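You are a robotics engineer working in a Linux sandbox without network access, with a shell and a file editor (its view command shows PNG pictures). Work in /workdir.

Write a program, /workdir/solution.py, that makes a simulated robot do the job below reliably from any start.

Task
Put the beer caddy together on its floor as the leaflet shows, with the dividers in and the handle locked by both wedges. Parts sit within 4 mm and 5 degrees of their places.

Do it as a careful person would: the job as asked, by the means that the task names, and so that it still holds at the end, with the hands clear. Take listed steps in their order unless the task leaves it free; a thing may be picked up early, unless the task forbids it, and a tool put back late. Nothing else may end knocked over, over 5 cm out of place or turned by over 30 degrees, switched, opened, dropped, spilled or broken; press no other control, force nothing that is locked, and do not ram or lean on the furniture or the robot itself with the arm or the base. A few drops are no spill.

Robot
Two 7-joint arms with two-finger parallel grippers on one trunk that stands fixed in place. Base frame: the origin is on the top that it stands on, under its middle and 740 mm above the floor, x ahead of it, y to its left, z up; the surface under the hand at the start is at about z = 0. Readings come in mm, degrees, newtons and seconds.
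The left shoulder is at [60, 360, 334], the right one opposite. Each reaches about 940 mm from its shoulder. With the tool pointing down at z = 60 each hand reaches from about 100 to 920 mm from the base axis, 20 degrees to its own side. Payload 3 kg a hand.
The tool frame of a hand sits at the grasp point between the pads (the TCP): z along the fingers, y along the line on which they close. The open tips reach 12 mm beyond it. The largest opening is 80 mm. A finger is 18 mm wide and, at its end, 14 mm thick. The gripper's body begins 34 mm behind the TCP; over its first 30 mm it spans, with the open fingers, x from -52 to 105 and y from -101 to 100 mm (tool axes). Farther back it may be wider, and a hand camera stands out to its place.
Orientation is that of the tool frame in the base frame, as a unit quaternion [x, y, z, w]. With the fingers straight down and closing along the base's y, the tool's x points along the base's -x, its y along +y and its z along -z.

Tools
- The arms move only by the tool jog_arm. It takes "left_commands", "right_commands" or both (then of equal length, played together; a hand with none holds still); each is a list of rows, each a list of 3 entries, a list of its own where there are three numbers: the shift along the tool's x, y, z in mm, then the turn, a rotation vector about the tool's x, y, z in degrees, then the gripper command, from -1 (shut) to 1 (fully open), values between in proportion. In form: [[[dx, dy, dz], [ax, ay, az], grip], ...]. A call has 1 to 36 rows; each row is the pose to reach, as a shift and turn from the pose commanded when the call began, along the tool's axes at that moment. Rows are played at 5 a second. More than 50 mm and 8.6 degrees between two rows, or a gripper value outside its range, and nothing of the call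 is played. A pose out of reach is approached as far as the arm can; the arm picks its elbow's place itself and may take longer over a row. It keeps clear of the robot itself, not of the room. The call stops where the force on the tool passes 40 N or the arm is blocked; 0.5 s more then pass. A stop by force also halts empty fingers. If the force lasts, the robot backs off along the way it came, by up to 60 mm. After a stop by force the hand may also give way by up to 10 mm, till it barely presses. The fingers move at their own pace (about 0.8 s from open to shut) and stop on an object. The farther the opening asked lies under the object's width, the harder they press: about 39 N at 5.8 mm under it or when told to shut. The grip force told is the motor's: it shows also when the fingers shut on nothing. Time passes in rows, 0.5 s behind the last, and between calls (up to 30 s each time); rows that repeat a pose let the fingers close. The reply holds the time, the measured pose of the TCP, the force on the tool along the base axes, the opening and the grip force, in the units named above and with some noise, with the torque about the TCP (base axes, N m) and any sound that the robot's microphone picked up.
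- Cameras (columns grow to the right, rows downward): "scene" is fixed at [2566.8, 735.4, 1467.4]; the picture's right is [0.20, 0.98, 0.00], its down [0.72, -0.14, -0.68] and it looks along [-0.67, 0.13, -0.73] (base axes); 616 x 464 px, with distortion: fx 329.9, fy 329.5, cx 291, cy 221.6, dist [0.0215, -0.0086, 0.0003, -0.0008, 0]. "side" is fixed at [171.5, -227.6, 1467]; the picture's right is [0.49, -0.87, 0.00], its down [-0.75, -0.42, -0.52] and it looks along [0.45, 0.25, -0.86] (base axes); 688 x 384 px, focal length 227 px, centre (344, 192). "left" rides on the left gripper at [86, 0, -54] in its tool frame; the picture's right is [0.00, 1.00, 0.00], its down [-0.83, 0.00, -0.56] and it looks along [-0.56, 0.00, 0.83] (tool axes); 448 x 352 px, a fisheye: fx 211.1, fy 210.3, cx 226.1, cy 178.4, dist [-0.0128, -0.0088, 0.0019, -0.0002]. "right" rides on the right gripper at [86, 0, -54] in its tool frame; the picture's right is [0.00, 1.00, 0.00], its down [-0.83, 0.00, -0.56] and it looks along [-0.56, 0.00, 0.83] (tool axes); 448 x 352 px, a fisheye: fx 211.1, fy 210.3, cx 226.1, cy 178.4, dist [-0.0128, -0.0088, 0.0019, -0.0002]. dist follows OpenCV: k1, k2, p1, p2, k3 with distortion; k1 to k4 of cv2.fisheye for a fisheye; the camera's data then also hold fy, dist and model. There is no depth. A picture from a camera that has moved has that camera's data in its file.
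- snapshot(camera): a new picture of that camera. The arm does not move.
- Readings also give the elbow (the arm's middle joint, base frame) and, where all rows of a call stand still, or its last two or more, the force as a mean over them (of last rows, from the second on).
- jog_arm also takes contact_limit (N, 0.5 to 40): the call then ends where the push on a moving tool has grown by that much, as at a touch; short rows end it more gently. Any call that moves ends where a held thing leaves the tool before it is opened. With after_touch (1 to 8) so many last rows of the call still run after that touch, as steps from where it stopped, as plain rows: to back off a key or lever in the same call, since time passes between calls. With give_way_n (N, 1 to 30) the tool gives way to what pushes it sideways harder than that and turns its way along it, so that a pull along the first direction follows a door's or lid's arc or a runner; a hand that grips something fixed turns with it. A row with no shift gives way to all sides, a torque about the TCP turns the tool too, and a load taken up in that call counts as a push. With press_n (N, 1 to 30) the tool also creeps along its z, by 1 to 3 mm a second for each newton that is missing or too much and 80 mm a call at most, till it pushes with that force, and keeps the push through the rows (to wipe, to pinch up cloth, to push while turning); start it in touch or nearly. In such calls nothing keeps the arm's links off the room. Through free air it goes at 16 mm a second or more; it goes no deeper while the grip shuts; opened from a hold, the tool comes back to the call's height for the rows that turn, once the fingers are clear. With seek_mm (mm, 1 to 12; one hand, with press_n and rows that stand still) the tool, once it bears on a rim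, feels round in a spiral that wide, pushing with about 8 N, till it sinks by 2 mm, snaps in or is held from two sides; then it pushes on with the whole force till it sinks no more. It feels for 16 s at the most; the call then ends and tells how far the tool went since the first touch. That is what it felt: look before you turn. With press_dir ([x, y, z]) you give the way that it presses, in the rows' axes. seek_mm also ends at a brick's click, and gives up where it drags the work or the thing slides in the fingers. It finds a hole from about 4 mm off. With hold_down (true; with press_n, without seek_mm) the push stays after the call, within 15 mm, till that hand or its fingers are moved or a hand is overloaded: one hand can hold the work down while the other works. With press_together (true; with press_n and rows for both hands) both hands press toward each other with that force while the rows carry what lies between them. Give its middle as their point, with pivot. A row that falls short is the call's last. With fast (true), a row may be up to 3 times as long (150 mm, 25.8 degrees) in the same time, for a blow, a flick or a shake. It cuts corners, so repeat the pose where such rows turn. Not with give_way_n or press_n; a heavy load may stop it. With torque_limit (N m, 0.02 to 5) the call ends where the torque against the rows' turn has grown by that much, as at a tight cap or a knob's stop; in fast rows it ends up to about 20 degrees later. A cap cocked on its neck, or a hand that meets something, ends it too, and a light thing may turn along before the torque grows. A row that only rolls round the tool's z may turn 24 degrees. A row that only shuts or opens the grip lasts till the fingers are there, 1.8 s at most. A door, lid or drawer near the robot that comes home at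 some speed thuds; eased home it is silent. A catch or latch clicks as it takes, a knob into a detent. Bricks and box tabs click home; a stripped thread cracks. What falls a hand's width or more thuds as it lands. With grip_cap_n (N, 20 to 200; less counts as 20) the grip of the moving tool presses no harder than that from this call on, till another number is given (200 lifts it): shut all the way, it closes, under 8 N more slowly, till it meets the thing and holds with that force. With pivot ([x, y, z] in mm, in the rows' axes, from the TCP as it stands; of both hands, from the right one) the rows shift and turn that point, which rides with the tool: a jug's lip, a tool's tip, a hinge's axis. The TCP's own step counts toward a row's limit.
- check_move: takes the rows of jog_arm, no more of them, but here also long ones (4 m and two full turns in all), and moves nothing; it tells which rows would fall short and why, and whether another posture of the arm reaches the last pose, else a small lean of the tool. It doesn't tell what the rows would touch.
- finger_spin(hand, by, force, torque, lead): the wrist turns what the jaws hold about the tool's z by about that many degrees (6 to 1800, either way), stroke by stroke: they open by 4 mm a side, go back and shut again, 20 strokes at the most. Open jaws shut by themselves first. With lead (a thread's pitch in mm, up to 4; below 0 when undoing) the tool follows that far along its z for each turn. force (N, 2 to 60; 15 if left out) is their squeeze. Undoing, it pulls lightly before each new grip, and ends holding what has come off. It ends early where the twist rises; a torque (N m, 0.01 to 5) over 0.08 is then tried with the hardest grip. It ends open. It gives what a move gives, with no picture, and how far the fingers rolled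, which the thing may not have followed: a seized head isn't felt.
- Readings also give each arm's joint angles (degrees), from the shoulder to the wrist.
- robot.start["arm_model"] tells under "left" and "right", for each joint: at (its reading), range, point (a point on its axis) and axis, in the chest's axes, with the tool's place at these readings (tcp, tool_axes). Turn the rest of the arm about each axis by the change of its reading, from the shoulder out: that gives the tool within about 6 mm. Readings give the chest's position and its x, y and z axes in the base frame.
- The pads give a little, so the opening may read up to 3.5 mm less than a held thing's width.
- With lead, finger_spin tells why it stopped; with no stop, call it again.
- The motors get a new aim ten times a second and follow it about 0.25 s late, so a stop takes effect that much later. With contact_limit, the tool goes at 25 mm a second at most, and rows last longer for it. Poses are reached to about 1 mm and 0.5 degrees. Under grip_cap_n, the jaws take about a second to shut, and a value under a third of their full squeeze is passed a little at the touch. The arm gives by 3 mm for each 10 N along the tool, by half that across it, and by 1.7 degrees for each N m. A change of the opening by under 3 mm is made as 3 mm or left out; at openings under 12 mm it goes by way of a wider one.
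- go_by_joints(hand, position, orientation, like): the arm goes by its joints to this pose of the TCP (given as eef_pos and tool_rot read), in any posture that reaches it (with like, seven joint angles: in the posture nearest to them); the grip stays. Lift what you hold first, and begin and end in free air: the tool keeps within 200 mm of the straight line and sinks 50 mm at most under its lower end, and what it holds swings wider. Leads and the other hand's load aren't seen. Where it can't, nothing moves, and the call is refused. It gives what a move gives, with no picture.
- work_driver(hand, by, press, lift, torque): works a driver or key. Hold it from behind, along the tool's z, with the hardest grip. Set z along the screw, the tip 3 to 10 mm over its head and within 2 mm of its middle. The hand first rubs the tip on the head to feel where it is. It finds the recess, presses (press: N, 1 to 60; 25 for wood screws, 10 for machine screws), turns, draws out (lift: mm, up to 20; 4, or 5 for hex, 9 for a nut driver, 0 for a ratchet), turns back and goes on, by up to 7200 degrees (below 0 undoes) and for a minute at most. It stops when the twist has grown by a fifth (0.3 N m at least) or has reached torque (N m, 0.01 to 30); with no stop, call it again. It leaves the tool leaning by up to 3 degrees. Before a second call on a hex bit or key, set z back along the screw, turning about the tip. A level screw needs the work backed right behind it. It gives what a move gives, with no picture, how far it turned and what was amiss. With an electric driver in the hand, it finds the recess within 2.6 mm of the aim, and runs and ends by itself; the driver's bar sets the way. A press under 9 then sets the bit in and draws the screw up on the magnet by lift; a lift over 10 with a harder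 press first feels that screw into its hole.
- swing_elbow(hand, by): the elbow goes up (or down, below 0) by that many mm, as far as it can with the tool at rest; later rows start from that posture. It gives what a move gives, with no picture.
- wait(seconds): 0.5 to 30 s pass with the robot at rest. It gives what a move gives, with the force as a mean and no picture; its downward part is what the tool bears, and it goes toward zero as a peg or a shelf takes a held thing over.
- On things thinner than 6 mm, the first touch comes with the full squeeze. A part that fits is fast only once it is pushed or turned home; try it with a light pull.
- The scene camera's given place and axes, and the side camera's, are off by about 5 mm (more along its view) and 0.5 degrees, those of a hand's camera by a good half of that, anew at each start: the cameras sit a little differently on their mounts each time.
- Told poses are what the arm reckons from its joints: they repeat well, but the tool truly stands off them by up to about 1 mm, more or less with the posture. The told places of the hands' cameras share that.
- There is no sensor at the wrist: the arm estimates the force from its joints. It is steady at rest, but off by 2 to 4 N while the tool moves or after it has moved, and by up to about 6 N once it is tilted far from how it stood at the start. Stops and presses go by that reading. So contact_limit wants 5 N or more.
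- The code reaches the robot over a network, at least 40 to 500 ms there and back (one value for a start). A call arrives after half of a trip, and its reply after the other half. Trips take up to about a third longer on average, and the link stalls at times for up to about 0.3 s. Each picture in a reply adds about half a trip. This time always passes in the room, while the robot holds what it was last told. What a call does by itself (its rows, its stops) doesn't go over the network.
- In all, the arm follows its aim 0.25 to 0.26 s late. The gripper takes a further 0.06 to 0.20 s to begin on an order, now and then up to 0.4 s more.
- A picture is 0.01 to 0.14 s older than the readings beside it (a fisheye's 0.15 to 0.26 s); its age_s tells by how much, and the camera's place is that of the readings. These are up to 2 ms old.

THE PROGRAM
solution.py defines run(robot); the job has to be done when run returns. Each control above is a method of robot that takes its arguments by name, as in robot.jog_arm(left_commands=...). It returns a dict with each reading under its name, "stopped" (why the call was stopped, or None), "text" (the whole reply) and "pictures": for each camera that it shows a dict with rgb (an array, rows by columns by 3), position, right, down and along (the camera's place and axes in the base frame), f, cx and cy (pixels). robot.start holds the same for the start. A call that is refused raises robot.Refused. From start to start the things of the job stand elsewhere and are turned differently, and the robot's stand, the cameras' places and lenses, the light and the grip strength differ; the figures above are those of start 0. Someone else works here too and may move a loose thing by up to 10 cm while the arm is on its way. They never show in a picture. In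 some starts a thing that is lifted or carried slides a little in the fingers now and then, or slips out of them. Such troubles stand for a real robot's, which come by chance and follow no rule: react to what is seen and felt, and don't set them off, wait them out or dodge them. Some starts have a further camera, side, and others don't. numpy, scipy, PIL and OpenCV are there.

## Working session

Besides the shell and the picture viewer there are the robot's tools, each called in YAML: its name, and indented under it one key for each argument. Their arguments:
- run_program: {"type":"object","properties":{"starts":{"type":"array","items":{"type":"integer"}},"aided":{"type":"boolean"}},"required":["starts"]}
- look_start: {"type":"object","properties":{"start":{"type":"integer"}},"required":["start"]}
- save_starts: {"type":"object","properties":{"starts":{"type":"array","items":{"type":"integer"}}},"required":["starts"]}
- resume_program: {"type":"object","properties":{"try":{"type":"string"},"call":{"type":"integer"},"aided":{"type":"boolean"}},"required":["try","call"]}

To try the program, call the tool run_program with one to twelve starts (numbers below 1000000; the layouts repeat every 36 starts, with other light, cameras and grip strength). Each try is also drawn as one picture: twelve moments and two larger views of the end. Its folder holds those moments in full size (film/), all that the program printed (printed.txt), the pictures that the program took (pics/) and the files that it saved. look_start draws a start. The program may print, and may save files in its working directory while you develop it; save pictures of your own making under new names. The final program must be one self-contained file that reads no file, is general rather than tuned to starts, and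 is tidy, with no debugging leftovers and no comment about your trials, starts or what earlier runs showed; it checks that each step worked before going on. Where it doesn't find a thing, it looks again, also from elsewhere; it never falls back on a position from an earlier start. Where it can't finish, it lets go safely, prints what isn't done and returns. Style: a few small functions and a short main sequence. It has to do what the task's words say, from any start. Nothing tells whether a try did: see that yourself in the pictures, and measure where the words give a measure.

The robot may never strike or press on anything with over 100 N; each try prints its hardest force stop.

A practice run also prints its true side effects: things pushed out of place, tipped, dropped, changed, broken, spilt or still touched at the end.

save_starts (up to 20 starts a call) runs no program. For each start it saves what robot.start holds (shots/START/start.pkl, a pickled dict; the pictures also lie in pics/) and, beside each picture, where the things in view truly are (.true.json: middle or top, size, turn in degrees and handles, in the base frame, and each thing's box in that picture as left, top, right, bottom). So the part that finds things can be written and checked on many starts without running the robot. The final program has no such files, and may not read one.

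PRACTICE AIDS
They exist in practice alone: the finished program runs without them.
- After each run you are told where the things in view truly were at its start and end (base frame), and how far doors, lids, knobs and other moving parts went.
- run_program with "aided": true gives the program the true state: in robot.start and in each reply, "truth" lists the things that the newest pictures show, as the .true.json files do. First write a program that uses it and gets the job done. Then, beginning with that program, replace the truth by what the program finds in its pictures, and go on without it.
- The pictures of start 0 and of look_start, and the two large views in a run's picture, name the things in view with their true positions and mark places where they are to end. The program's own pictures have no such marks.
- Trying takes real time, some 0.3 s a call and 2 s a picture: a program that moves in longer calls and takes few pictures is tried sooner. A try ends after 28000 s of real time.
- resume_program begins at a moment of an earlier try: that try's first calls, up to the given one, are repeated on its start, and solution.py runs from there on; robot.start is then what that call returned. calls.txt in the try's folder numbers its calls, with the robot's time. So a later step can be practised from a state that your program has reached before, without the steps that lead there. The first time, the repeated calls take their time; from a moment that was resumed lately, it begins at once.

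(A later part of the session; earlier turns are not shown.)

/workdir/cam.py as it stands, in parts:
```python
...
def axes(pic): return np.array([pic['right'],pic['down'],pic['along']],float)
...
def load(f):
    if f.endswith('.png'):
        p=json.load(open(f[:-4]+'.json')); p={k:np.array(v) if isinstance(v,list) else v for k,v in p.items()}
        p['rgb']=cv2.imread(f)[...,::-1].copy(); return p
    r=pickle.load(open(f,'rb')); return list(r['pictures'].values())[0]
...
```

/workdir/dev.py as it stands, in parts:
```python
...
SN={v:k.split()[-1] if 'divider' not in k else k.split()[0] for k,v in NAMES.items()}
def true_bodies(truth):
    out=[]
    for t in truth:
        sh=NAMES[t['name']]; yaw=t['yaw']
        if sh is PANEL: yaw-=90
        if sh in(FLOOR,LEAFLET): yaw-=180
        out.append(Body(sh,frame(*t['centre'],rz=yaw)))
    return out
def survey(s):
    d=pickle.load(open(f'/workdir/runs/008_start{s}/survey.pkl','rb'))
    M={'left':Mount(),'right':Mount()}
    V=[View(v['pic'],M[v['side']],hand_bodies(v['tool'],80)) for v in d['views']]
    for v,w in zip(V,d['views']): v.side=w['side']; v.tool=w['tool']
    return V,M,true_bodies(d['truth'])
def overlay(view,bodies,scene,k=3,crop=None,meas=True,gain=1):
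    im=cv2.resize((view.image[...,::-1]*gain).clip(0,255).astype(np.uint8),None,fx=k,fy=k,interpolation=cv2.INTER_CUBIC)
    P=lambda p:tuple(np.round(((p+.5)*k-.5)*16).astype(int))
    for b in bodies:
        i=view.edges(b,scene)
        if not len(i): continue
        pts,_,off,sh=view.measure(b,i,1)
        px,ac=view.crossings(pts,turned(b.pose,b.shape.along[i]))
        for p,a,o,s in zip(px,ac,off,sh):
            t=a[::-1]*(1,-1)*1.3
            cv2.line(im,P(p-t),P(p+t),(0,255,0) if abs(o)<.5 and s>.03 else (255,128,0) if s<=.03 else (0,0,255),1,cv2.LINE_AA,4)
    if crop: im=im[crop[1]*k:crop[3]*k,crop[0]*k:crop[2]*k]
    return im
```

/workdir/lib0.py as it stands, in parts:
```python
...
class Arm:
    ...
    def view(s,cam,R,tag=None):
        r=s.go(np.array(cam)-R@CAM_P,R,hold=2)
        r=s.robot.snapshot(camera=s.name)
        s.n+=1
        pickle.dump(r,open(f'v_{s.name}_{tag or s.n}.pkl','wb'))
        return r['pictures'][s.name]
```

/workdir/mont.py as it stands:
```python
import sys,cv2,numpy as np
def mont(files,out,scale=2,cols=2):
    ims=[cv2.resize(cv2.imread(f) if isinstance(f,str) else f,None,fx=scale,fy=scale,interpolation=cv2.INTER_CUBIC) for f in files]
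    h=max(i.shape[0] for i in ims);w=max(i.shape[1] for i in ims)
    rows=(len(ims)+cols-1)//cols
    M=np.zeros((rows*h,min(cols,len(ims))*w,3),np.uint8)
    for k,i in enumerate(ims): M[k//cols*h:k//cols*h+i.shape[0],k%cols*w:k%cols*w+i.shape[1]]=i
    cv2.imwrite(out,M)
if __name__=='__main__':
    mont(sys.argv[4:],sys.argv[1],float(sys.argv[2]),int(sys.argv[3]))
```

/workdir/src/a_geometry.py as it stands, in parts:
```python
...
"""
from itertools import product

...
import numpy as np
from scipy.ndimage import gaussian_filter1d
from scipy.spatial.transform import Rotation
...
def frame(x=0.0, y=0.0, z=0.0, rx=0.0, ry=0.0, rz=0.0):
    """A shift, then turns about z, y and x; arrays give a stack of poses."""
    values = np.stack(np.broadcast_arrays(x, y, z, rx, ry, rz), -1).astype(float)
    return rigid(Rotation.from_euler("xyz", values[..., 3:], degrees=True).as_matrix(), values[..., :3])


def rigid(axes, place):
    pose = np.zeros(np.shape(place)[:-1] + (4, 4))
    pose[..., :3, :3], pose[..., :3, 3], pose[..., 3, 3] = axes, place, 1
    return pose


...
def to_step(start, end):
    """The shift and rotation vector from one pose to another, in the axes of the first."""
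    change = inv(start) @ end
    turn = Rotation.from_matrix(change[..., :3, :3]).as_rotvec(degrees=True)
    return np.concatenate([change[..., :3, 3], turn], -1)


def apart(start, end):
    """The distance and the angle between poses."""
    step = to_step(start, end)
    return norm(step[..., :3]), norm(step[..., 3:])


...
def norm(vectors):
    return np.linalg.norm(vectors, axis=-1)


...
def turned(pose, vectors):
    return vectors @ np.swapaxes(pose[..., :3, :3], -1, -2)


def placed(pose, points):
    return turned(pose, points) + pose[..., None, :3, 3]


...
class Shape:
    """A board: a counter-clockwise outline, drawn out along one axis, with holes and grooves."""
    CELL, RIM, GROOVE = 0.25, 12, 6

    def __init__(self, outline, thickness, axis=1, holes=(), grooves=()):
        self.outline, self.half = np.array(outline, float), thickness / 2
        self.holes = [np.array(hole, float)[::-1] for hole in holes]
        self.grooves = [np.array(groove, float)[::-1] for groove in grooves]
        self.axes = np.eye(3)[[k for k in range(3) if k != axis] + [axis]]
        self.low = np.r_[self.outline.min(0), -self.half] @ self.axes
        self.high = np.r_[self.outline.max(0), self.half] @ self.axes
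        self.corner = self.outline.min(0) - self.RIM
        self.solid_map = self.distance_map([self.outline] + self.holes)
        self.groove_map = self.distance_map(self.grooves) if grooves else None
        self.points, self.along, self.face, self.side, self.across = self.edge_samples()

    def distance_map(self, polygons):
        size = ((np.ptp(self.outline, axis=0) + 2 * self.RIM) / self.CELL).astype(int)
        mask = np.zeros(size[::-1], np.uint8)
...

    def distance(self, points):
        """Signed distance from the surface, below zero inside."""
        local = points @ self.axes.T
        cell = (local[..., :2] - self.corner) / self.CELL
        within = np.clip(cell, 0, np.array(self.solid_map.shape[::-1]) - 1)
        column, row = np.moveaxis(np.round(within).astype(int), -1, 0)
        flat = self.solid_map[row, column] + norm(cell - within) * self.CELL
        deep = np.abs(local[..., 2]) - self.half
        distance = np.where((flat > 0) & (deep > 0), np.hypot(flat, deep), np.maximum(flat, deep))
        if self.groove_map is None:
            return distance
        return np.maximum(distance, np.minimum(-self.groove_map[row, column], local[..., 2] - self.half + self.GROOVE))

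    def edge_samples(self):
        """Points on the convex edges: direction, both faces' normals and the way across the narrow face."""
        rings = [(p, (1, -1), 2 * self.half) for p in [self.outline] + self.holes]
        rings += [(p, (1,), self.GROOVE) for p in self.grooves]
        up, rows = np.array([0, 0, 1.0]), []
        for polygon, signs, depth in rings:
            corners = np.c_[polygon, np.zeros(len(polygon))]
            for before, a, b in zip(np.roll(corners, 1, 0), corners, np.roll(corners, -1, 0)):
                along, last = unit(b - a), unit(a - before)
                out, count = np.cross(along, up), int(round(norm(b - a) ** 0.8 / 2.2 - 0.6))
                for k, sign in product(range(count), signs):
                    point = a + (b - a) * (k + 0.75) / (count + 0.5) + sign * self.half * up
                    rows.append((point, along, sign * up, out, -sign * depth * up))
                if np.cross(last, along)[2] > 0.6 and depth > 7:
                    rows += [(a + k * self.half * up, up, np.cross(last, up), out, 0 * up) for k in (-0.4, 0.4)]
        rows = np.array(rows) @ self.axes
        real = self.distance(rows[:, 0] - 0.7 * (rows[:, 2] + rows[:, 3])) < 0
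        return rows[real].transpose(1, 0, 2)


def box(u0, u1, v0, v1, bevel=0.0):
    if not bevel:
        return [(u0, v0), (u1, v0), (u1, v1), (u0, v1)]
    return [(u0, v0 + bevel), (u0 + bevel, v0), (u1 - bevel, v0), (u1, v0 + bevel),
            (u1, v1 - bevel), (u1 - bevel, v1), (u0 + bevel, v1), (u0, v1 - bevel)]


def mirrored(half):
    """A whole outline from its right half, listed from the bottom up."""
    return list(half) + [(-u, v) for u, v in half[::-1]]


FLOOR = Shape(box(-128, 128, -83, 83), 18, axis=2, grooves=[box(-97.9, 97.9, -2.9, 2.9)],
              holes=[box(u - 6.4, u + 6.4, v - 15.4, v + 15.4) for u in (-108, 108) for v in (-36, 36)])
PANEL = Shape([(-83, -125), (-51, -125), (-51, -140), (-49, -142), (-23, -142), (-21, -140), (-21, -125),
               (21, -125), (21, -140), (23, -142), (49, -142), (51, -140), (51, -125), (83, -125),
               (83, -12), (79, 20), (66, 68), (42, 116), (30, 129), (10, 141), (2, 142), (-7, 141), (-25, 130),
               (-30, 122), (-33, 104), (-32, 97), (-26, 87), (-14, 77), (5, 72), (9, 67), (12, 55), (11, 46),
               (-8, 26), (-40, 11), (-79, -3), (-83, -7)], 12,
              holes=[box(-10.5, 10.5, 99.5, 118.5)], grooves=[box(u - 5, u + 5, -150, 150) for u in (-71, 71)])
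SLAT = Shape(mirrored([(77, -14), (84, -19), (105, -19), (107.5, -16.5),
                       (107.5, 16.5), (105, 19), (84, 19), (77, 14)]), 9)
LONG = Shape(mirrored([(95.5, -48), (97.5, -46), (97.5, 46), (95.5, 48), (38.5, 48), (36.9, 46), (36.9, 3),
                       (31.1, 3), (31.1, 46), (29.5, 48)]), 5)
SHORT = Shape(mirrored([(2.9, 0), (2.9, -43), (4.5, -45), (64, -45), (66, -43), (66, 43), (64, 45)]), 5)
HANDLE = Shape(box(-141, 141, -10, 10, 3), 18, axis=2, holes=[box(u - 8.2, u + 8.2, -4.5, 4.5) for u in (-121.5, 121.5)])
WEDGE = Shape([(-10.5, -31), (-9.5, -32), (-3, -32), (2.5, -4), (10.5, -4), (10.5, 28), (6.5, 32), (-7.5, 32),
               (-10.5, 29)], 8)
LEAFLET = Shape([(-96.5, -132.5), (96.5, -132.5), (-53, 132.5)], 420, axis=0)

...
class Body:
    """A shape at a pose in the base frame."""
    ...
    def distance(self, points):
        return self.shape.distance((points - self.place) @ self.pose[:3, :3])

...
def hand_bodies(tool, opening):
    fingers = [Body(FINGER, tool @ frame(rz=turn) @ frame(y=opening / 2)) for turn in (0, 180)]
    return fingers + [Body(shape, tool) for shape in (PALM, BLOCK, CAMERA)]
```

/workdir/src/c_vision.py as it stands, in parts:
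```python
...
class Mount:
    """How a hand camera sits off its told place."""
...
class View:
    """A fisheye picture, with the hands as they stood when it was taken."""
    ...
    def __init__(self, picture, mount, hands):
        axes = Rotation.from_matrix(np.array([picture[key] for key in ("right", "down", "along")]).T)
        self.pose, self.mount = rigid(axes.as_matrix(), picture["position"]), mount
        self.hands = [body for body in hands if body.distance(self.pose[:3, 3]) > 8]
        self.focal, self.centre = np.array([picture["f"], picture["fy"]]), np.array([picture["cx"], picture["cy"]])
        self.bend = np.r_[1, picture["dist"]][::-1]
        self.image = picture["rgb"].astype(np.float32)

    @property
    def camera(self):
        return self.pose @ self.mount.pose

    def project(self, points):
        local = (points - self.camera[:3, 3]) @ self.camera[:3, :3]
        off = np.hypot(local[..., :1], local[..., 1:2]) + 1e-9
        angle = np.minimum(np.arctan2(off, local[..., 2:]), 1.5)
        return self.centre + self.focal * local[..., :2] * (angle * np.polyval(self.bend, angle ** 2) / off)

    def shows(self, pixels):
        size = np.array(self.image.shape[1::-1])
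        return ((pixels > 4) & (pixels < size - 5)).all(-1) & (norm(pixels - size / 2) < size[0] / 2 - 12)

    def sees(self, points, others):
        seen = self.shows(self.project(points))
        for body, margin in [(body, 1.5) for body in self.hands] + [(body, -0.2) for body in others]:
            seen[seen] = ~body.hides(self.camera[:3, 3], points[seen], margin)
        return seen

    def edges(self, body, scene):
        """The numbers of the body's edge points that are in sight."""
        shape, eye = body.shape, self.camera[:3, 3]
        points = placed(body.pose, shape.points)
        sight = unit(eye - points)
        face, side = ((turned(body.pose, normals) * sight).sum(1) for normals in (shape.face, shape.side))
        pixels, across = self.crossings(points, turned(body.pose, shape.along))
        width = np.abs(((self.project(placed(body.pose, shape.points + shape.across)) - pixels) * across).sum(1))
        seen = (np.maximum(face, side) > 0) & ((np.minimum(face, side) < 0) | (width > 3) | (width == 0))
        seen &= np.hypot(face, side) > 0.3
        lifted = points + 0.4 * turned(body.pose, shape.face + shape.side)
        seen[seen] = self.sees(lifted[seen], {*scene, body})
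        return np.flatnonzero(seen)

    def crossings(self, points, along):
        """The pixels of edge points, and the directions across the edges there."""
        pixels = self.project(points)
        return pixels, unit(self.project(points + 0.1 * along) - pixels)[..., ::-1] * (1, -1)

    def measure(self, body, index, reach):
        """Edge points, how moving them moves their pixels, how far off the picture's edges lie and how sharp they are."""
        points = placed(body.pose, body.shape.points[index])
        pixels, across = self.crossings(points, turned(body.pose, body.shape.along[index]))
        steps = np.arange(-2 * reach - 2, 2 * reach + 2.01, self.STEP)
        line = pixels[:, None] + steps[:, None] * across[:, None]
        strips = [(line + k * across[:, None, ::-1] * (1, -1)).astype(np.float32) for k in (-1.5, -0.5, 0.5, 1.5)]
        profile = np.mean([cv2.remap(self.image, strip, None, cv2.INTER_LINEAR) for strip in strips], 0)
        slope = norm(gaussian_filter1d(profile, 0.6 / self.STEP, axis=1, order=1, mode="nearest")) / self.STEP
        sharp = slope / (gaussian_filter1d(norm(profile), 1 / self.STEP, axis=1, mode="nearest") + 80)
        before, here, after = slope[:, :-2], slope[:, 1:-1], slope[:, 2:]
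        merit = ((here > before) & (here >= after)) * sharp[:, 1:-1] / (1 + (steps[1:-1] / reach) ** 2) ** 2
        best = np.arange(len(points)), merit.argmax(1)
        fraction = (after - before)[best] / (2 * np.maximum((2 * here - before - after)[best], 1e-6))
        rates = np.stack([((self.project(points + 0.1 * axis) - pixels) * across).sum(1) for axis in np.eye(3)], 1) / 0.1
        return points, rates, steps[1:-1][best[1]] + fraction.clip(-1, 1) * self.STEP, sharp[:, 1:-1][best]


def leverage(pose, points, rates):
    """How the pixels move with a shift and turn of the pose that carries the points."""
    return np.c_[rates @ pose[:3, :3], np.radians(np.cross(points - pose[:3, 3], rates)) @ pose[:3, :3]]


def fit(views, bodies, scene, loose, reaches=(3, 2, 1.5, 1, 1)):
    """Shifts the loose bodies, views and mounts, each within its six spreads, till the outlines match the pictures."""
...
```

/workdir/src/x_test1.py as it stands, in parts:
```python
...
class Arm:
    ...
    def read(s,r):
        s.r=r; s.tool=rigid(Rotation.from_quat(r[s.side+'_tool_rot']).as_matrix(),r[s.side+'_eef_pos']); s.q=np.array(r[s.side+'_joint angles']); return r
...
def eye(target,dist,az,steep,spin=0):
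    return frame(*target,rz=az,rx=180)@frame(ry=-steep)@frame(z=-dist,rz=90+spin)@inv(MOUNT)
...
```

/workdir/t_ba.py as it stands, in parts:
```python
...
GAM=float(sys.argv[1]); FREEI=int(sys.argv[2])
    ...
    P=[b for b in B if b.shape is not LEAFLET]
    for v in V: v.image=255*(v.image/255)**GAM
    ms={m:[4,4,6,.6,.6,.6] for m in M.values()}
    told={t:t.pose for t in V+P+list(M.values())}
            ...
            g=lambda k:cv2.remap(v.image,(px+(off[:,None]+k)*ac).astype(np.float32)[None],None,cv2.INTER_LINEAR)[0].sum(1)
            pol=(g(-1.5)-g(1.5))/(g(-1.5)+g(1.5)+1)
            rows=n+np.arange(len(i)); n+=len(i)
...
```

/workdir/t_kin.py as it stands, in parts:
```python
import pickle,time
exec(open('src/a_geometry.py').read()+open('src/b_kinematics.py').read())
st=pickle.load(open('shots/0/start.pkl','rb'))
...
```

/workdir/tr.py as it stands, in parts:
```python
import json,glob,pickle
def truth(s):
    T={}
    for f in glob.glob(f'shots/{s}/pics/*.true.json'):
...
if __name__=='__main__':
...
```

```bash
cd /workdir && python - <<'E'
s=open('src/c_vision.py').read()
s=s.replace('''self.image = picture["rgb"].astype(np.float32)''','''self.image = (picture["rgb"].astype(np.float32) / 255) ** 2''')
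s=s.replace('''        sharp = slope / (gaussian_filter1d(norm(profile), 1 / self.STEP, axis=1, mode="nearest") + 80)
''','''        level = np.sqrt(gaussian_filter1d(norm(profile), 1 / self.STEP, axis=1, mode="nearest") + 1e-3)
        sharp = slope / (2 * level * (level + 0.25))
''')
open('src/c_vision.py','w').write(s)
s=open('dev.py').read()
s=s.replace("(view.image[...,::-1]*gain)","(np.sqrt(view.image[...,::-1])*255*gain)")
open('dev.py','w').write(s)
s=open('t_ba.py').read()
s=s.replace("    for v in V: v.image=255*(v.image/255)**GAM\n","").replace("g(1.5)+1)","g(1.5)+.01)")
open('t_ba.py','w').write(s)
E
python t_ba.py 2 0 1
```

```text
gamma 2.0 med 0.11975049033111773
bias [-0.09 -0.09 -0.04 -0.05 -0.1  -0.06 -0.1  -0.07 -0.1   0.06 -0.09 -0.09]
panel ('half',) -0.09±0.03; (1.0, 0.0, 83.0) -0.19±0.07; (0.99, 0.12, 80.9) +0.62±0.11; (-0.42, 0.91, 26.9) -2.72±0.15; (-0.34, 0.94, 23.9) -2.96±0.15; (-0.71, 0.71, 53.7) -1.72±0.22; (1.0, 0.0, -76.0) -0.87±0.08; (1.0, 0.0, 66.0) +0.50±0.07; (0.97, 0.26, 81.5) +0.51±0.14; (0.89, 0.45, 89.4) +1.71±0.20; (-0.86, -0.51, -22.5) -0.20±0.24; (-0.64, -0.77, -50.2) +0.11±0.23; (-0.25, -0.97, -70.9) -0.24±0.23; (-0.78, -0.62, -48.9) -0.10±0.42; (-0.97, -0.24, -25.0) -0.30±0.17; (-0.99, 0.11, -5.9) -0.41±0.22; (-0.72, 0.69, 23.7) -1.89±0.16; (-0.85, 0.53, 90.1) +0.96±0.30; (-0.99, 0.16, 49.6) +0.68±0.20; (-0.99, -0.14, 18.0) +0.25±0.28; (0.0, -1.0, -118.5) -0.90±0.25; (1.0, 0.0, -10.5) -0.19±0.19; (0.0, 1.0, 99.5) +0.83±0.23; (0.73, 0.68, 109.5) +1.06±0.31; (0.51, 0.86, 126.1) +0.31±0.32; (-0.52, 0.85, 124.0) +0.52±0.57; (0.12, 0.99, 141.2) -0.18±0.63
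slat ('half',) -0.13±0.02; (0.58, 0.81, -33.4) -1.85±0.04; (0.0, 1.0, 19.0) -0.54±0.04; (0.71, 0.71, 87.7) -0.56±0.06; (1.0, 0.0, 107.5) -0.62±0.04; (0.0, 1.0, 14.0) -0.39±0.02
short ('half',) -1.07±0.17; (1.0, 0.0, -2.9) -0.46±0.06; (1.0, 0.0, 66.0) -0.29±0.07; (0.0, 1.0, 45.0) -0.14±0.21; (0.0, -1.0, 0.0) -0.38±0.33
wedge ('half',) -0.01±0.06; (1.0, 0.0, 10.5) -0.04±0.30; (0.71, 0.71, 27.2) -1.84±0.29; (0.0, 1.0, 32.0) -0.59±0.20; (-0.71, 0.71, 27.9) +0.02±0.33; (-1.0, 0.0, 10.5) -0.73±0.30; (0.0, -1.0, 4.0) -1.87±0.41
long ('half',) -0.29±0.06; (1.0, 0.0, 97.5) -0.31±0.08; (1.0, 0.0, -36.9) -0.45±0.08; (0.0, 1.0, 3.0) -1.54±0.52; (1.0, 0.0, 31.1) +0.34±0.08; (0.0, 1.0, 48.0) +0.16±0.25
bar ('half',) -0.36±0.05; (0.71, 0.71, 104.7) -0.85±0.08; (0.0, 1.0, 10.0) -0.27±0.02; (1.0, 0.0, 141.0) -0.58±0.07; (0.0, 1.0, -4.5) -0.30±0.04; (1.0, 0.0, 113.3) -0.57±0.08; (1.0, 0.0, -129.7) +0.91±0.09
floor ('half',) -0.55±0.05; (0.0, 1.0, 83.0) -0.23±0.03; (1.0, 0.0, 128.0) -0.11±0.04; (0.0, 1.0, 20.6) -0.06±0.03; (1.0, 0.0, 101.6) -0.13±0.04; (0.0, 1.0, -51.4) -0.03±0.04; (1.0, 0.0, -114.4) +0.06±0.04; (0.0, 1.0, -2.9) -0.17±0.02; (1.0, 0.0, -97.9) -0.29±0.11
leaflet 
panel [ 0.09  0.37 -0.01 -0.06  0.06  0.07] [0.28 0.31 0.11 0.07 0.07 0.12]
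slat [-0.29 -0.1   0.01  0.36  0.01  0.03] [0.29 0.26 0.1  0.74 0.07 0.11]
long [-0.28  0.02 -0.01 -0.19 -0.01 -0.12] [0.23 0.23 0.09 0.35 0.05 0.07]
short [-0.33 -0.58  0.   -0.39  0.02  0.14] [0.44 0.37 0.09 0.5  0.05 0.2 ]
wedge [-0.01 -0.19 -0.   -0.14 -0.   -0.02] [0.38 0.37 0.06 0.45 0.01 0.24]
floor [-0.1   0.39  0.12  0.02  0.01 -0.01] [0.24 0.28 0.04 0.07 0.03 0.03]
```

```bash
cd /workdir && python - <<'E'
s=open('src/a_geometry.py').read()
s=s.replace('''        real = self.distance(rows[:, 0] - 0.7 * (rows[:, 2] + rows[:, 3])) < 0
''','''        rows[:, 0] -= self.EASED * (rows[:, 2] + rows[:, 3])
        real = self.distance(rows[:, 0] - 0.5 * (rows[:, 2] + rows[:, 3])) < 0
''').replace("CELL, RIM, GROOVE = 0.25, 12, 6","CELL, RIM, GROOVE, EASED = 0.25, 12, 6, 0.22")
a=s.index("PANEL = Shape(");b=s.index("LONG = Shape")
s=s[:a]+'''PANEL = Shape([(-83, -125), (-51, -125), (-51, -140), (-49, -142), (-23, -142), (-21, -140), (-21, -125),
               (21, -125), (21, -140), (23, -142), (49, -142), (51, -140), (51, -125), (83, -125),
               (83, -10), (79.8, 20), (66.5, 68), (56.5, 93), (43.2, 116.5), (30.5, 129.5), (10, 141), (2, 142),
               (-7, 141), (-25.5, 130), (-31, 122), (-33.5, 104), (-32, 97), (-26, 87), (-14, 77), (5, 72), (9, 67),
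               (12.3, 55), (11.3, 45), (4, 35.5), (-7, 24), (-39, 8.2), (-78, -5.8), (-83, -9)], 12,
              holes=[box(-10.5, 10.5, 100, 119)], grooves=[box(u - 5, u + 5, -150, 150) for u in (-71.5, 71.5)])
SLAT = Shape(mirrored([(79.5, -14), (86.5, -19), (105, -19), (107.3, -16.5),
                       (107.3, 16.5), (105, 19), (86.5, 19), (79.5, 14)]), 9)
'''+s[b:]
s=s.replace("HANDLE = Shape(box(-141, 141, -10, 10, 3), 18, axis=2, holes=[box(u - 8.2, u + 8.2, -4.5, 4.5) for u in (-121.5, 121.5)])","HANDLE = Shape(box(-140.8, 140.8, -10, 10, 3.5), 18, axis=2, holes=[box(u - 7.8, u + 7.8, -4.5, 4.5) for u in (-120.8, 120.8)])")
open('src/a_geometry.py','w').write(s)
E
cat > t_col.py <<'E'
from dev import *
from tr import truth
for s in range(0,36,2):
    d=pickle.load(open(f'shots/{s}/start.pkl','rb')); B=true_bodies(truth(s)); line=f'{s:2d}'
    for side in('left','right'):
        T=rigid(Rotation.from_quat(d[side+'_tool_rot']).as_matrix(),d[side+'_eef_pos'])
        v=View(d['pictures'][side],Mount(),hand_bodies(T,80)); im=np.sqrt(cv2.GaussianBlur(v.image,(0,0),.8))+.02
        w=np.log(im[...,0]/im[...,2]); g=np.log(im[...,0]/im[...,1])
        fl=[b for b in B if b.shape is FLOOR][0]
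        P=np.concatenate([placed(b.pose,np.linspace([-.6*b.shape.high[0],0,5],[.6*b.shape.high[0],0,5],8)) for b in B if b.shape in(FLOOR,SLAT,HANDLE)])
        Q=placed(fl.pose,np.linspace([-150,195,-9],[300,195,-9],30));Q=np.r_[Q,placed(fl.pose,np.linspace([-100,-110,-9],[100,-110,-9],20))]
        at=lambda m,P:(lambda p:m[p[:,1],p[:,0]])(np.round(v.project(P)).astype(int))
        P=P[v.sees(P,[b for b in B if b.shape is LEAFLET])];Q=Q[v.sees(Q,B)]
        pc=lambda a:np.percentile(a,[8,50,92]) if len(a) else np.zeros(3)
        line+=f' | wood {pc(at(w,P))} tab {pc(at(w,Q))} palm {w[330:345,150:300].mean():5.2f} med {np.median(w[40:300,80:370]):5.2f}'
    print(line)
E
python t_col.py
```

```text
 0 | wood [0.09 0.16 0.18] tab [-0.25 -0.2  -0.15] palm -0.15 med -0.08 | wood [0.09 0.16 0.24] tab [-0.24 -0.2  -0.15] palm -0.22 med -0.04
 2 | wood [0.14 0.17 0.28] tab [-0.2  -0.15 -0.05] palm -0.01 med  0.06 | wood [0.11 0.15 0.31] tab [-0.21 -0.18 -0.07] palm -0.21 med  0.02
 4 | wood [0.13 0.17 0.26] tab [-0.22 -0.19 -0.15] palm -0.14 med -0.06 | wood [0.06 0.2  0.28] tab [-0.25 -0.22 -0.19] palm -0.24 med -0.10
 6 | wood [0.22 0.29 0.43] tab [-0.12 -0.05  0.05] palm -0.21 med  0.04 | wood [0.16 0.33 0.54] tab [-0.08  0.04  0.08] palm -0.03 med  0.13
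 8 | wood [0.15 0.2  0.29] tab [-0.2  -0.17 -0.14] palm -0.14 med -0.04 | wood [0.13 0.17 0.35] tab [-0.19 -0.17 -0.14] palm -0.19 med -0.05
10 | wood [0.19 0.26 0.31] tab [-0.11 -0.05 -0.02] palm -0.22 med  0.04 | wood [0.08 0.22 0.36] tab [-0.11 -0.07 -0.02] palm -0.14 med  0.07
12 | wood [0.27 0.32 0.4 ] tab [-0.06 -0.03  0.  ] palm -0.03 med  0.09 | wood [0.17 0.25 0.35] tab [-0.12 -0.1  -0.05] palm -0.12 med -0.00
14 | wood [0.17 0.23 0.34] tab [-0.18 -0.12 -0.05] palm -0.19 med -0.03 | wood [0.11 0.25 0.43] tab [-0.04  0.01  0.05] palm  0.00 med  0.10
16 | wood [0.22 0.24 0.35] tab [-0.13 -0.1  -0.06] palm -0.07 med  0.02 | wood [0.2  0.34 0.41] tab [-0.14 -0.11 -0.08] palm -0.13 med  0.01
18 | wood [0.1  0.16 0.22] tab [-0.24 -0.19 -0.11] palm -0.00 med -0.02 | wood [0.1  0.17 0.27] tab [-0.23 -0.18 -0.14] palm -0.18 med -0.02
20 | wood [0.26 0.32 0.38] tab [-0.02  0.01  0.05] palm -0.15 med  0.08 | wood [0.01 0.08 0.42] tab [-0.09 -0.07 -0.01] palm -0.11 med  0.00
22 | wood [0.05 0.09 0.12] tab [-0.3  -0.26 -0.23] palm -0.06 med -0.14 | wood [0.12 0.18 0.34] tab [-0.22 -0.18 -0.14] palm -0.20 med -0.04
24 | wood [0.26 0.31 0.37] tab [-0.06 -0.04 -0.  ] palm -0.00 med  0.10 | wood [0.29 0.34 0.54] tab [-0.01  0.02  0.05] palm -0.04 med  0.13
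26 | wood [0.13 0.16 0.31] tab [-0.21 -0.17 -0.12] palm -0.17 med -0.03 | wood [0.04 0.23 0.47] tab [-0.13 -0.1  -0.07] palm -0.11 med  0.07
28 | wood [0.01 0.07 0.23] tab [-0.32 -0.25 -0.09] palm -0.20 med -0.07 | wood [0.1  0.25 0.36] tab [-0.14 -0.06  0.03] palm -0.13 med  0.10
30 | wood [0.15 0.21 0.26] tab [-0.18 -0.15 -0.12] palm -0.17 med -0.03 | wood [0.13 0.18 0.33] tab [-0.19 -0.16 -0.13] palm -0.16 med -0.05
32 | wood [0.22 0.27 0.31] tab [-0.12 -0.08 -0.05] palm -0.11 med  0.03 | wood [0.19 0.28 0.37] tab [-0.05 -0.03  0.03] palm -0.08 med  0.07
34 | wood [0.16 0.22 0.29] tab [-0.16 -0.11 -0.07] palm -0.16 med -0.02 | wood [0.17 0.23 0.32] tab [-0.15 -0.1  -0.07] palm -0.18 med  0.03
```

```bash
cd /workdir && cat > t_leaf.py <<'E'
from dev import *
ims=[]
for s,k in((13,0),(0,1),(26,10),(20,13)):
    V,M,B=survey(s); fl=[b for b in B if b.shape is FLOOR][0]; lf=[b for b in B if b.shape is LEAFLET][0]
    fit(V,[fl],B,{m:[4,4,6,.6,.6,.6] for m in M.values()},(5,4,3,2,1.5))
    T=lf.pose@frame(y=28,z=0,rx=30.4)
    u,w=np.meshgrid(np.arange(240,-240,-1/1.5),np.arange(180,-180,-1/1.5))
    px=V[k].project(placed(T,np.stack([u,0*u,w],-1))).astype(np.float32)
    im=(np.sqrt(cv2.remap(V[k].image,px,None,cv2.INTER_LINEAR))*255).astype(np.uint8)[...,::-1].copy()
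    cv2.rectangle(im,(45,int(30*1.5)),(int(450*1.5),int(330*1.5)),(0,255,0),1); ims.append(im)
mont(ims,'tmp/m.png',.8,2)
from tr import truth
for s in range(36):
    d=pickle.load(open(f'shots/{s}/start.pkl','rb')); print(s,np.round(d['left_eef_pos']),np.round(d['right_eef_pos']),end=' | ' if s%3<2 else '\n')
E
python t_leaf.py
```

```text
0 [617.  39. 337.] [ 413. -399.  382.] | 1 [614. -32. 299.] [ 318. -366.  365.] | 2 [557.  59. 336.] [ 537. -419.  368.]
3 [542.  50. 359.] [ 347. -397.  389.] | 4 [485.  -6. 307.] [ 379. -413.  338.] | 5 [571.   4. 380.] [ 442. -357.  331.]
6 [627.  37. 365.] [ 378. -432.  389.] | 7 [535.  10. 313.] [ 530. -439.  361.] | 8 [484.  39. 371.] [ 418. -443.  343.]
9 [625.  34. 332.] [ 334. -352.  344.] | 10 [484. -19. 286.] [ 392. -399.  380.] | 11 [577. -12. 387.] [ 494. -428.  386.]
12 [546.  15. 351.] [ 424. -329.  371.] | 13 [514.  22. 297.] [ 372. -419.  336.] | 14 [546. -13. 354.] [ 524. -436.  311.]
15 [541. -23. 386.] [ 442. -413.  390.] | 16 [603.  -6. 300.] [ 370. -413.  333.] | 17 [557.  50. 293.] [ 430. -400.  330.]
18 [570. -49. 360.] [ 285. -393.  381.] | 19 [563.   8. 340.] [ 425. -386.  320.] | 20 [597. -28. 389.] [ 435. -426.  330.]
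21 [577.  50. 301.] [ 393. -398.  379.] | 22 [599. -16. 338.] [ 467. -369.  354.] | 23 [611. -19. 355.] [ 442. -421.  350.]
24 [523. -17. 357.] [ 443. -396.  312.] | 25 [641.  15. 305.] [ 532. -442.  289.] | 26 [561. -57. 300.] [ 339. -465.  387.]
27 [621.  45. 313.] [ 409. -373.  290.] | 28 [516.  11. 321.] [ 462. -426.  367.] | 29 [558.  41. 353.] [ 478. -432.  389.]
30 [621.   2. 361.] [ 456. -366.  327.] | 31 [531.  26. 390.] [ 422. -359.  354.] | 32 [516.  31. 327.] [ 522. -416.  358.]
33 [587. -31. 319.] [ 457. -430.  344.] | 34 [640.  19. 315.] [ 332. -354.  357.] | 35 [557.  61. 330.] [ 460. -426.  370.]
```

View /workdir/tmp/m.png

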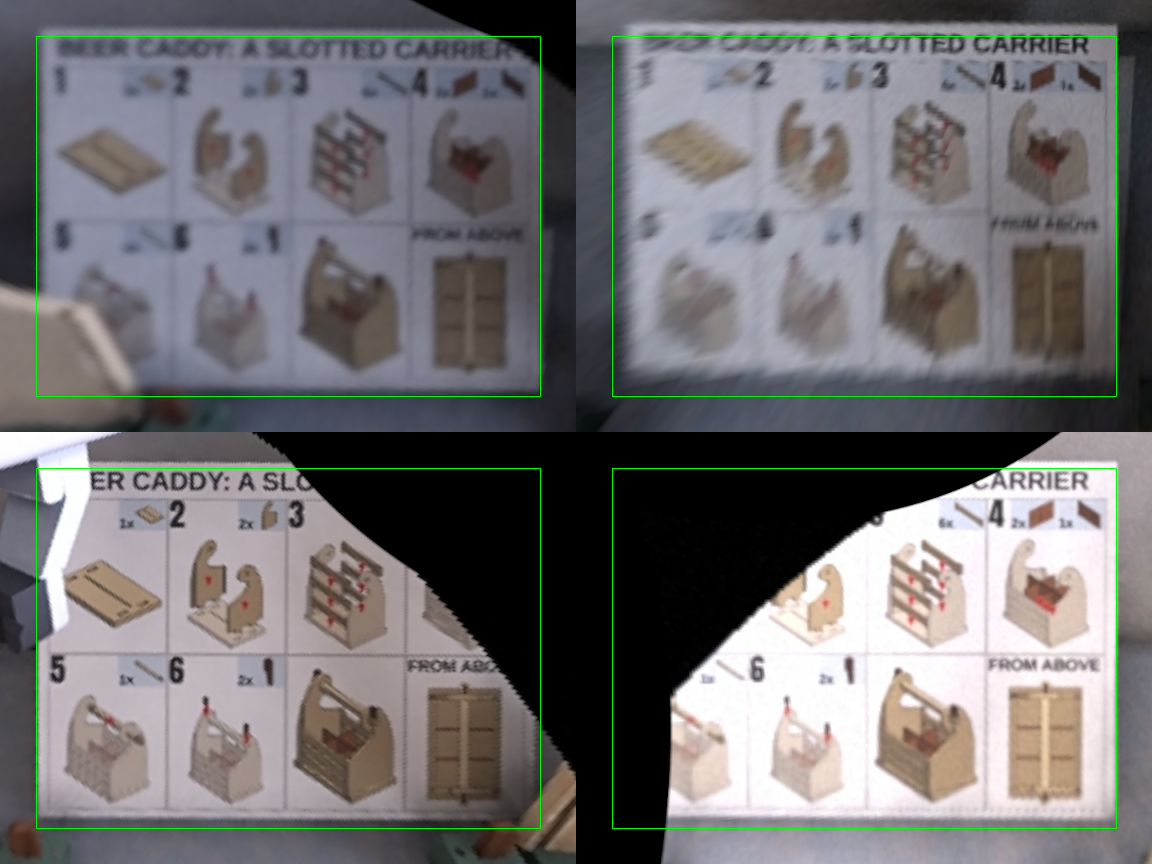

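```bash
cd /workdir && python - <<'E'
s=open('src/a_geometry.py').read()
s=s.replace("LEAFLET = Shape([(-96.5, -132.5), (96.5, -132.5), (-53, 132.5)], 420, axis=0)",
"""LEAFLET = Shape(box(-210, 210, -148.5, 148.5), 3)
LEAFLET.core = np.array([(153, 0, 40), (70, 0, 45), (-35, 0, 40), (-150, 0, 45), (-55, 0, -90), (-153, 0, -85)])""")
s=s.replace("""        self.points, self.along, self.face, self.side, self.across = self.edge_samples()
""","""        self.points, self.along, self.face, self.side, self.across = self.edge_samples()
        self.core = self.points - 4 * self.side - 2 * self.face
        self.skin = self.skin_samples()
""")
s=s.replace('''

def box(u0''','''
    def skin_samples(self):
        """Points all over the surface, about 11 mm apart."""
        rim = np.concatenate([np.linspace(a, b, int(norm(b - a) / 11) + 1, endpoint=False)
                              for a, b in zip(self.outline, np.roll(self.outline, -1, 0))])
        grid = np.array(list(product(*map(np.arange, self.outline.min(0), self.outline.max(0), (16, 16)))))
        grid = grid[self.distance(grid @ self.axes[:2]) < -2]
        layers = [(rim, level) for level in np.linspace(-self.half, self.half, int(self.half / 6.5) + 2)]
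        layers += [(grid, -self.half), (grid, self.half)]
        return np.concatenate([flat @ self.axes[:2] + level * self.axes[2] for flat, level in layers])


def box(u0''',1)
s=s.replace('''    def distance(self, points):
        return self.shape.distance((points - self.place)''','''    @property
    def skin(self):
        return placed(self.pose, self.shape.skin)

    def distance(self, points):
        return self.shape.distance((points - self.place)''')
open('src/a_geometry.py','w').write(s)
s=open('src/c_vision.py').read()
s=s.replace("        seen &= np.hypot(face, side) > 0.3\n        lifted = points + 0.4 *","        seen &= (np.hypot(face, side) > 0.3) & above_rack(points)\n        lifted = points + 0.6 *")
s=s.replace('''

def leverage(''','''
    @cached_property
    def covered(self):
        """The pixels that show a hand or nothing."""
        mask = (~self.shows(np.mgrid[:self.image.shape[1], :self.image.shape[0]].T)).astype(np.uint8, order="C")
        for pixels in (self.project(body.skin) for body in self.hands):
            if self.shows(pixels).any():
                cv2.fillConvexPoly(mask, cv2.convexHull(pixels[self.shows(pixels)].astype(np.int32)), 1)
        return cv2.dilate(mask, np.ones((5, 5))) > 0

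    @cached_property
    def wood(self):
        """Per pixel: 1 near wood colour, -1 on other colours, 0 where covered."""
        colour = np.log(cv2.GaussianBlur(self.image, (0, 0), 0.8) + 0.004) / 2
        warmth = colour[..., 0] - colour[..., 2]
        warm = (warmth > np.percentile(warmth[~self.covered], 5) + 0.19) & (colour[..., 0] > colour[..., 1] - 0.03)
        near = cv2.dilate((warm | (self.image[..., 0] > 0.85)).astype(np.uint8), np.ones((5, 5)))
        return (2 * near.astype(int) - 1) * ~self.covered

    @cached_property
    def grain(self):
        """Per pixel: how clear an edge runs there and its doubled direction, as a complex number."""
        colour = np.log(cv2.GaussianBlur(self.image, (0, 0), 0.8) + 0.02) / 2
        slope = np.gradient(colour, axis=1) + 1j * np.gradient(colour, axis=0)
        tensor = gaussian_filter((slope ** 2).mean(2), 1.2)
        return tensor / np.sqrt(np.abs(tensor) * (np.abs(tensor) + 0.07 ** 2) + 1e-12) * ~self.covered

    def at(self, layer, pixels):
        column, row = np.moveaxis(np.clip(pixels + 0.5, 0, np.array(layer.shape[::-1]) - 1).astype(int), -1, 0)
        return layer[row, column]


def above_rack(points):
    """Which of a part's points are too high to be hidden by a rack on the table."""
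    heights = points[:, 2]
    return (heights > min(heights.max() / 2, 33)) | (heights.min() > 10)


def thinned(items, count):
    return items[np.random.default_rng(0).permutation(len(items))[:count]]


def leverage(''',1)
s+='''

def support(body, views, scene):
    """The share of the body's outline that the pictures bear out."""
    hits = [(np.abs(offsets) < 0.8) & (sharp > 0.035) for view in views if len(index := view.edges(body, scene))
            for _, _, offsets, sharp in [view.measure(body, index, 1)]]
    return sum(hit.sum() for hit in hits) / (sum(map(len, hits)) + 6)


def likeness(shape, poses, views, index):
    """For many poses: how well the edge points of these numbers fall on edges of the pictures."""
    points = placed(poses, shape.points[index])
    total, count = np.zeros(len(poses)), np.full(len(poses), len(index) / 2)
    for view in views:
        face, side = ((turned(poses, normals[index]) * (view.camera[:3, 3] - points)).sum(2) > 0
                      for normals in (shape.face, shape.side))
        pixels, across = view.crossings(points, turned(poses, shape.along[index]))
        seen = (face != side) & ~view.at(view.covered, pixels)
        total += (seen * (view.at(view.grain, pixels) * (across @ (1, -1j)) ** 2).real.clip(0) ** 2).sum(1)
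        count += seen.sum(1)
    return total / count


def resting_poses(shape, stance, views, centre, radius):
    """The places on the table where the shape, in this stance, would cover only wood colour."""
    cell = 4
    size = int(radius + norm(shape.high)) // cell + 2
    grid = np.stack(np.meshgrid(*[np.arange(-size, size + 1)] * 2, [0], indexing="ij"), -1)[:, :, 0] * cell
    spots, grid = np.argwhere(norm(grid) < radius), grid + (centre[0], centre[1], 0)

    @cache
    def wood(level):
        votes = np.array([view.at(view.wood, view.project(grid + (0, 0, level * cell))) for view in views])
        return (votes > 0).sum(0) > 4 * (votes < 0).sum(0)

    core, found = placed(stance, shape.core), []
    for yaw in np.arange(0, 360, min(15, 300 // norm(core[:, :2]).max() + 1)):
        left = spots
        for i, j, level in np.round(placed(frame(rz=yaw), thinned(core[above_rack(core)], 24)) / cell).astype(int):
            left = left[wood(level)[left[:, 0] + i, left[:, 1] + j]]
        found.append(np.c_[grid[left[:, 0], left[:, 1]], np.full(len(left), yaw)])
    x, y, _, yaw = np.concatenate(found).T
    return frame(x, y, rz=yaw) @ stance if len(x) else np.zeros((0, 4, 4))


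def best_matches(shape, poses, views, scene, count, spread):
    """Up to count bodies that the pictures bear out, fitted from the likeliest of the poses."""
    index = np.flatnonzero(above_rack(placed(poses[0], shape.points))) if len(poses) else []
    for points, kept in ((24, 3000), (120, 600)) if len(poses) else ():
        scores = [likeness(shape, some, views, thinned(index, points)) for some in np.array_split(poses, len(poses) // 3000 + 1)]
        poses = poses[np.argsort(-np.concatenate(scores))[:kept]]
    tried, found = [], []
    while len(poses) and len(tried) < 6 + 4 * count:
        tried.append(Body(shape, poses[0]))
        poses = poses[tried[-1].distance(placed(poses, thinned(shape.skin, 40))).max(1) > 7]
        fit(views, tried[-1:], scene, {tried[-1]: spread}, (4, 3, 2, 1.5, 1))
    while tried and len(found) < count:
        shares = [support(body, views, scene + found) for body in tried]
        print(np.sort(shares)[::-1][:5], end=' ')
        if max(shares) < 0.5:
            break
        found.append(tried[np.argmax(shares)])
        tried = [body for body, share in zip(tried, shares) if share > 0.35 and found[-1].distance(body.skin).min() > 1]
    return found
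'''
open('src/c_vision.py','w').write(s)
s=open('src/a_geometry.py').read()
s=s.replace("from itertools import product","from functools import cache, cached_property\nfrom itertools import product").replace("import gaussian_filter1d","import gaussian_filter, gaussian_filter1d")
open('src/a_geometry.py','w').write(s)
s=open('dev.py').read()
s=s.replace("out.append(Body(sh,frame(*t['centre'],rz=yaw)))","out.append(Body(sh,frame(*t['centre'],rz=yaw)@(frame(y=24,z=4,rx=30.4) if sh is LEAFLET else np.eye(4))))")
open('dev.py','w').write(s)
E
cat > t_search.py <<'E'
from dev import *
def err(b,B):
    t=min((x for x in B if x.shape is b.shape),key=lambda x:norm(x.place-b.place)); e=to_step(t.pose,b.pose)
    if abs(e[5])>90 and b.shape not in(PANEL,WEDGE,LEAFLET): e=to_step(t.pose,b.pose@frame(rz=180))
    return e.round(1)
for s in map(int,sys.argv[1:]):
    V,M,B=survey(s); scene=[]; print('=====',s)
    def go(sh,st,views,c,r,n,sp):
        t0=time.time(); P=resting_poses(sh,st,views,c,r); t1=time.time(); print(SN[sh],len(P),end=' ')
        F=best_matches(sh,P,views,scene,n,sp); print(f'{t1-t0:.1f}s {time.time()-t1:.1f}s'); print('    ',*[err(b,B) for b in F]); scene.extend(F); return F
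    fl,=go(FLOOR,frame(z=9),V[:2],(550,0),450,1,[8,8,8,1,1,4])
    fit(V,[fl],[],{fl:[8,8,8,1,1,4],**{m:[4,4,6,.6,.6,.6] for m in M.values()}},(5,4,3,2,1.5,1)); print(err(fl,B))
    W=[V[k] for k in(0,1,2,7,10,13)]
    go(LEAFLET,frame(z=137,rx=30.4),W,fl.place,450,1,[8,8,3,2,1,4])
    for sh,n in((PANEL,2),(LONG,1),(SHORT,2),(HANDLE,1),(SLAT,6),(WEDGE,2)):
        go(sh,frame(z=sh.high[2]+(0 if sh is HANDLE else 3)),W,fl.place,450,n,[5,5,2,3,1,4])
E
python t_search.py 13 20
```

```text
===== 13
floor 47724 [0.7 0.7 0.7 0.7 0.7] 0.3s 0.9s
     [ 2.4  0.7 -5.9  0.1 -0.3 -0.3]
[-0.5  0.4 -0.3  0.2 -0.1 -0. ]
leaflet 186854 [0.92 0.92 0.92 0.92 0.92] 0.6s 7.0s
     [-0.9 -3.8  1.  -0.6 -0.5 -0.4]
panel 72314 [0.9  0.9  0.9  0.9  0.89] 1.0s 3.8s
     [-0.8  0.6 -0.3 -0.  -0.1  0.1]
long 218813 [0.64 0.63 0.63 0.62 0.61] 0.8s 7.7s
     [-0.1  0.2 -0.4 -4.4  0.2 -0.3]
short 243781 [0.9 0.9 0.9 0.9 0.9] [0.66 0.47 0.46 0.46 0.44] 0.7s 8.3s
     [-0.3 -2.3 -1.  -0.   0.8  1.2] [ -40.6 -648.    -0.6   -0.3   -0.3    0.2]
bar 224016 [0.94 0.94 0.94 0.94 0.77] 0.5s 8.2s
     [ 0.8 -0.4 -0.1  0.2 -0.1  0.3]
slat 367054 [0.91 0.91 0.91 0.91 0.91] [0.91 0.91 0.91 0.91 0.91] [0.88 0.88 0.88 0.88 0.86] [0.86 0.86 0.74 0.74 0.73] [0.74 0.74 0.73 0.72 0.72] 1.0s 14.6s
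     [-0.4 -0.3 -0.9  1.7 -0.2  0. ] [ 0.1 -0.6 -1.   0.2  0.  -0.2] [-0.5 -1.3  1.1  3.4  0.2  0. ] [-0.5 -0.9  0.6  3.   0.2  0. ] [-0.2 -1.  -0.8 -0.9  0.4  0.1]
wedge 261191 [0.46 0.43 0.43 0.41 0.4 ] 0.6s 9.3s
    
===== 20
floor 2926 [0.77 0.77 0.77 0.77 0.77] 0.2s 0.6s
     [-0.5 -1.4  4.7  0.7 -0.  -0.3]
[-0.2  0.1  1.7  0.   0.  -0. ]
leaflet 112777 [0.96 0.96 0.96 0.96 0.96] 0.6s 5.0s
     [-1.2 -3.7  2.8 -0.4 -0.2 -0. ]
panel 15324 [0.84 0.84 0.84 0.84 0.84] 1.0s 2.0s
     [-0.7  0.1  1.6 -0.1 -0.2  0.2]
long 206453 [0.23 0.23 0.22 0.2  0.18] 0.8s 8.1s
    
short 230275 [0.89 0.89 0.88 0.87 0.87] [0.93 0.91 0.47 0.47 0.45] 0.7s 8.7s
     [-0.3 -3.5  2.9 -1.4  0.1 -0.2] [-0.4 -1.4 -1.1  3.3  0.5 -0.9]
bar 168449 [0.94 0.94 0.94 0.94 0.94] 0.5s 7.4s
     [-0.3 -0.2  1.4 -6.3 -0.2 -0.2]
slat 312369 [0.93 0.93 0.93 0.93 0.93] [0.93 0.93 0.93 0.93 0.93] [0.91 0.91 0.91 0.91 0.91] [0.91 0.91 0.91 0.91 0.89] [0.89 0.89 0.89 0.89 0.89] 0.9s 13.1s
     [ 0.1 -1.   2.1 -0.2  0.1 -0.1] [ 1.  -0.9  0.5 -2.1  0.2 -0.2] [-0.3 -2.7  4.1 -0.9  0.6  0.4] [-0.4 -0.7  0.8 -0.9  0.1 -0.1] [ 0.  -2.4  3.  -3.2  0.1 -0.1]
wedge 268965 [0.8  0.8  0.79 0.79 0.76] [0.8  0.79 0.76 0.74 0.49] 0.7s 9.8s
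     [ 29.  108.6  -0.6   0.3  -0.  -85. ] [ 0.1 -0.5  0.1 -0.   0.1  2. ]
```

```bash
cd /workdir && python - <<'E'
s=open('src/c_vision.py').read()
s=s[:s.index("def resting_poses")]+'''class Search:
    """Looks for parts that rest on the table within a circle."""
    CELL = 4

    def __init__(self, views, centre, radius):
        steps = np.arange(-radius - 180, radius + 181, self.CELL)
        grid = np.stack(np.meshgrid(steps, steps, [0], indexing="ij"), -1)[:, :, 0]
        self.views, self.spots, self.grid = views, np.argwhere(norm(grid) < radius), grid + (*centre[:2], 0)

    @cache
    def wood(self, level):
        """For a layer of space: 1 where it looks like wood from all sides, -1 where it doesn't, 0 where unseen."""
        votes = np.array([view.at(view.wood, view.project(self.grid + (0, 0, level * self.CELL))) for view in self.views])
        yes, no = (votes > 0).sum(0), (votes < 0).sum(0)
        return np.where(yes > 6 * no, 1, -1) * (yes + no > min(1, len(self.views) - 2))

    def places(self, shape, stance):
        """Poses at which the shape covers only wood colour and has free space above it."""
        core, found = placed(stance, shape.core), []
        spots = self.spots[self.wood(int(core[:, 2].max() + 60) // self.CELL)[tuple(self.spots.T)] < 1]
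        for yaw in np.arange(0, 360, min(15, 300 // norm(core[:, :2]).max() + 1)):
            left = spots
            for i, j, level in np.round(placed(frame(rz=yaw), thinned(core[above_rack(core)], 24)) / self.CELL).astype(int):
                left = left[self.wood(level)[left[:, 0] + i, left[:, 1] + j] > 0]
            found += list(frame(*self.grid[tuple(left.T)].T, rz=yaw) @ stance) if len(left) else []
        return np.reshape(found, (-1, 4, 4))

    def find(self, shape, stances, scene, count):
        poses = ranked(shape, np.concatenate([self.places(shape, stance) for stance in stances]), self.views, 16)
        found = []
        while len(found) < count:
            for body in found[-1:] or scene:
                poses = poses[(body.distance(placed(poses, thinned(shape.core, 12))) < 3).sum(1) < 2]
            body = best_match(shape, poses[:600], self.views, scene + found, (5, 5, 3, 2, 1, 4))
            if not body:
                break
            found.append(body)
        return found


def ranked(shape, poses, views, count):
    """The poses, the likeliest first, judged by so many edge points."""
    if not len(poses):
        return poses
    index = thinned(np.flatnonzero(above_rack(placed(poses[0], shape.points))), count)
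    scores = [likeness(shape, some, views, index) for some in np.array_split(poses, len(poses) // 1000 + 1)]
    print(len(poses),end=' ')
    return poses[np.argsort(-np.concatenate(scores))]


def best_match(shape, poses, views, scene, spread):
    """The body that the pictures bear out best, fitted from the likeliest poses, or None."""
    poses, shares = ranked(shape, poses, views, 80), {None: 0.55}
    while len(poses) and len(shares) < 7 and max(shares.values()) < 0.85:
        body = Body(shape, poses[0])
        poses = poses[body.distance(placed(poses, thinned(shape.skin, 40))).max(1) > 7]
        fit(views, [body], scene, {body: spread}, (4, 3, 2, 1.5, 1))
        shares[body] = support(body, views, scene)
    print(np.sort(list(shares.values())[1:])[::-1][:3], end=' ')
    return max(shares, key=shares.get)
'''
open('src/c_vision.py','w').write(s)
E
cat > t_search.py <<'E'
from dev import *
def err(b,B):
    t=min((x for x in B if x.shape is b.shape),key=lambda x:norm(x.place-b.place),default=b); e=to_step(t.pose,b.pose)
    if abs(e[5])>90 and b.shape not in(PANEL,WEDGE,LEAFLET): e=to_step(t.pose,b.pose@frame(rz=180))
    return f'({norm(e[:3]):.1f} {norm(e[3:]):.1f})'
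for s in map(int,sys.argv[1:]):
    V,M,B=survey(s); scene=[]; print('=====',s)
    def go(S,sh,st,n):
        t0=time.time(); print(SN[sh],end=' ')
        F=S.find(sh,[st],scene,n); print(f'{time.time()-t0:.1f}s',*[err(b,B) for b in F]); scene.extend(F); return F
    fl,=go(Search(V[:2],(550,0),450),FLOOR,frame(z=9),1)
    fit(V,[fl],[],{fl:[8,8,8,1,1,4],**{m:[4,4,6,.6,.6,.6] for m in M.values()}},(5,4,3,2,1.5,1))
    S=Search(V,fl.place,430)
    go(S,LEAFLET,frame(z=137,rx=30.4),1)
    for sh,n in((PANEL,2),(HANDLE,1),(LONG,1),(SHORT,2),(SLAT,6),(WEDGE,2)):
        go(S,sh,frame(z=sh.high[2]+(0 if sh is HANDLE else 3)),n+1)
E
python t_search.py 13 20 0
```

```text
===== 13
floor 452 452 [0.43 0.31 0.28] 0.5sTraceback (most recent call last):
  File "/workdir/t_search.py", line 11, in <module>
    fl,=go(Search(V[:2],(550,0),450),FLOOR,frame(z=9),1)
    ^^^
ValueError: not enough values to unpack (expected 1, got 0)
```

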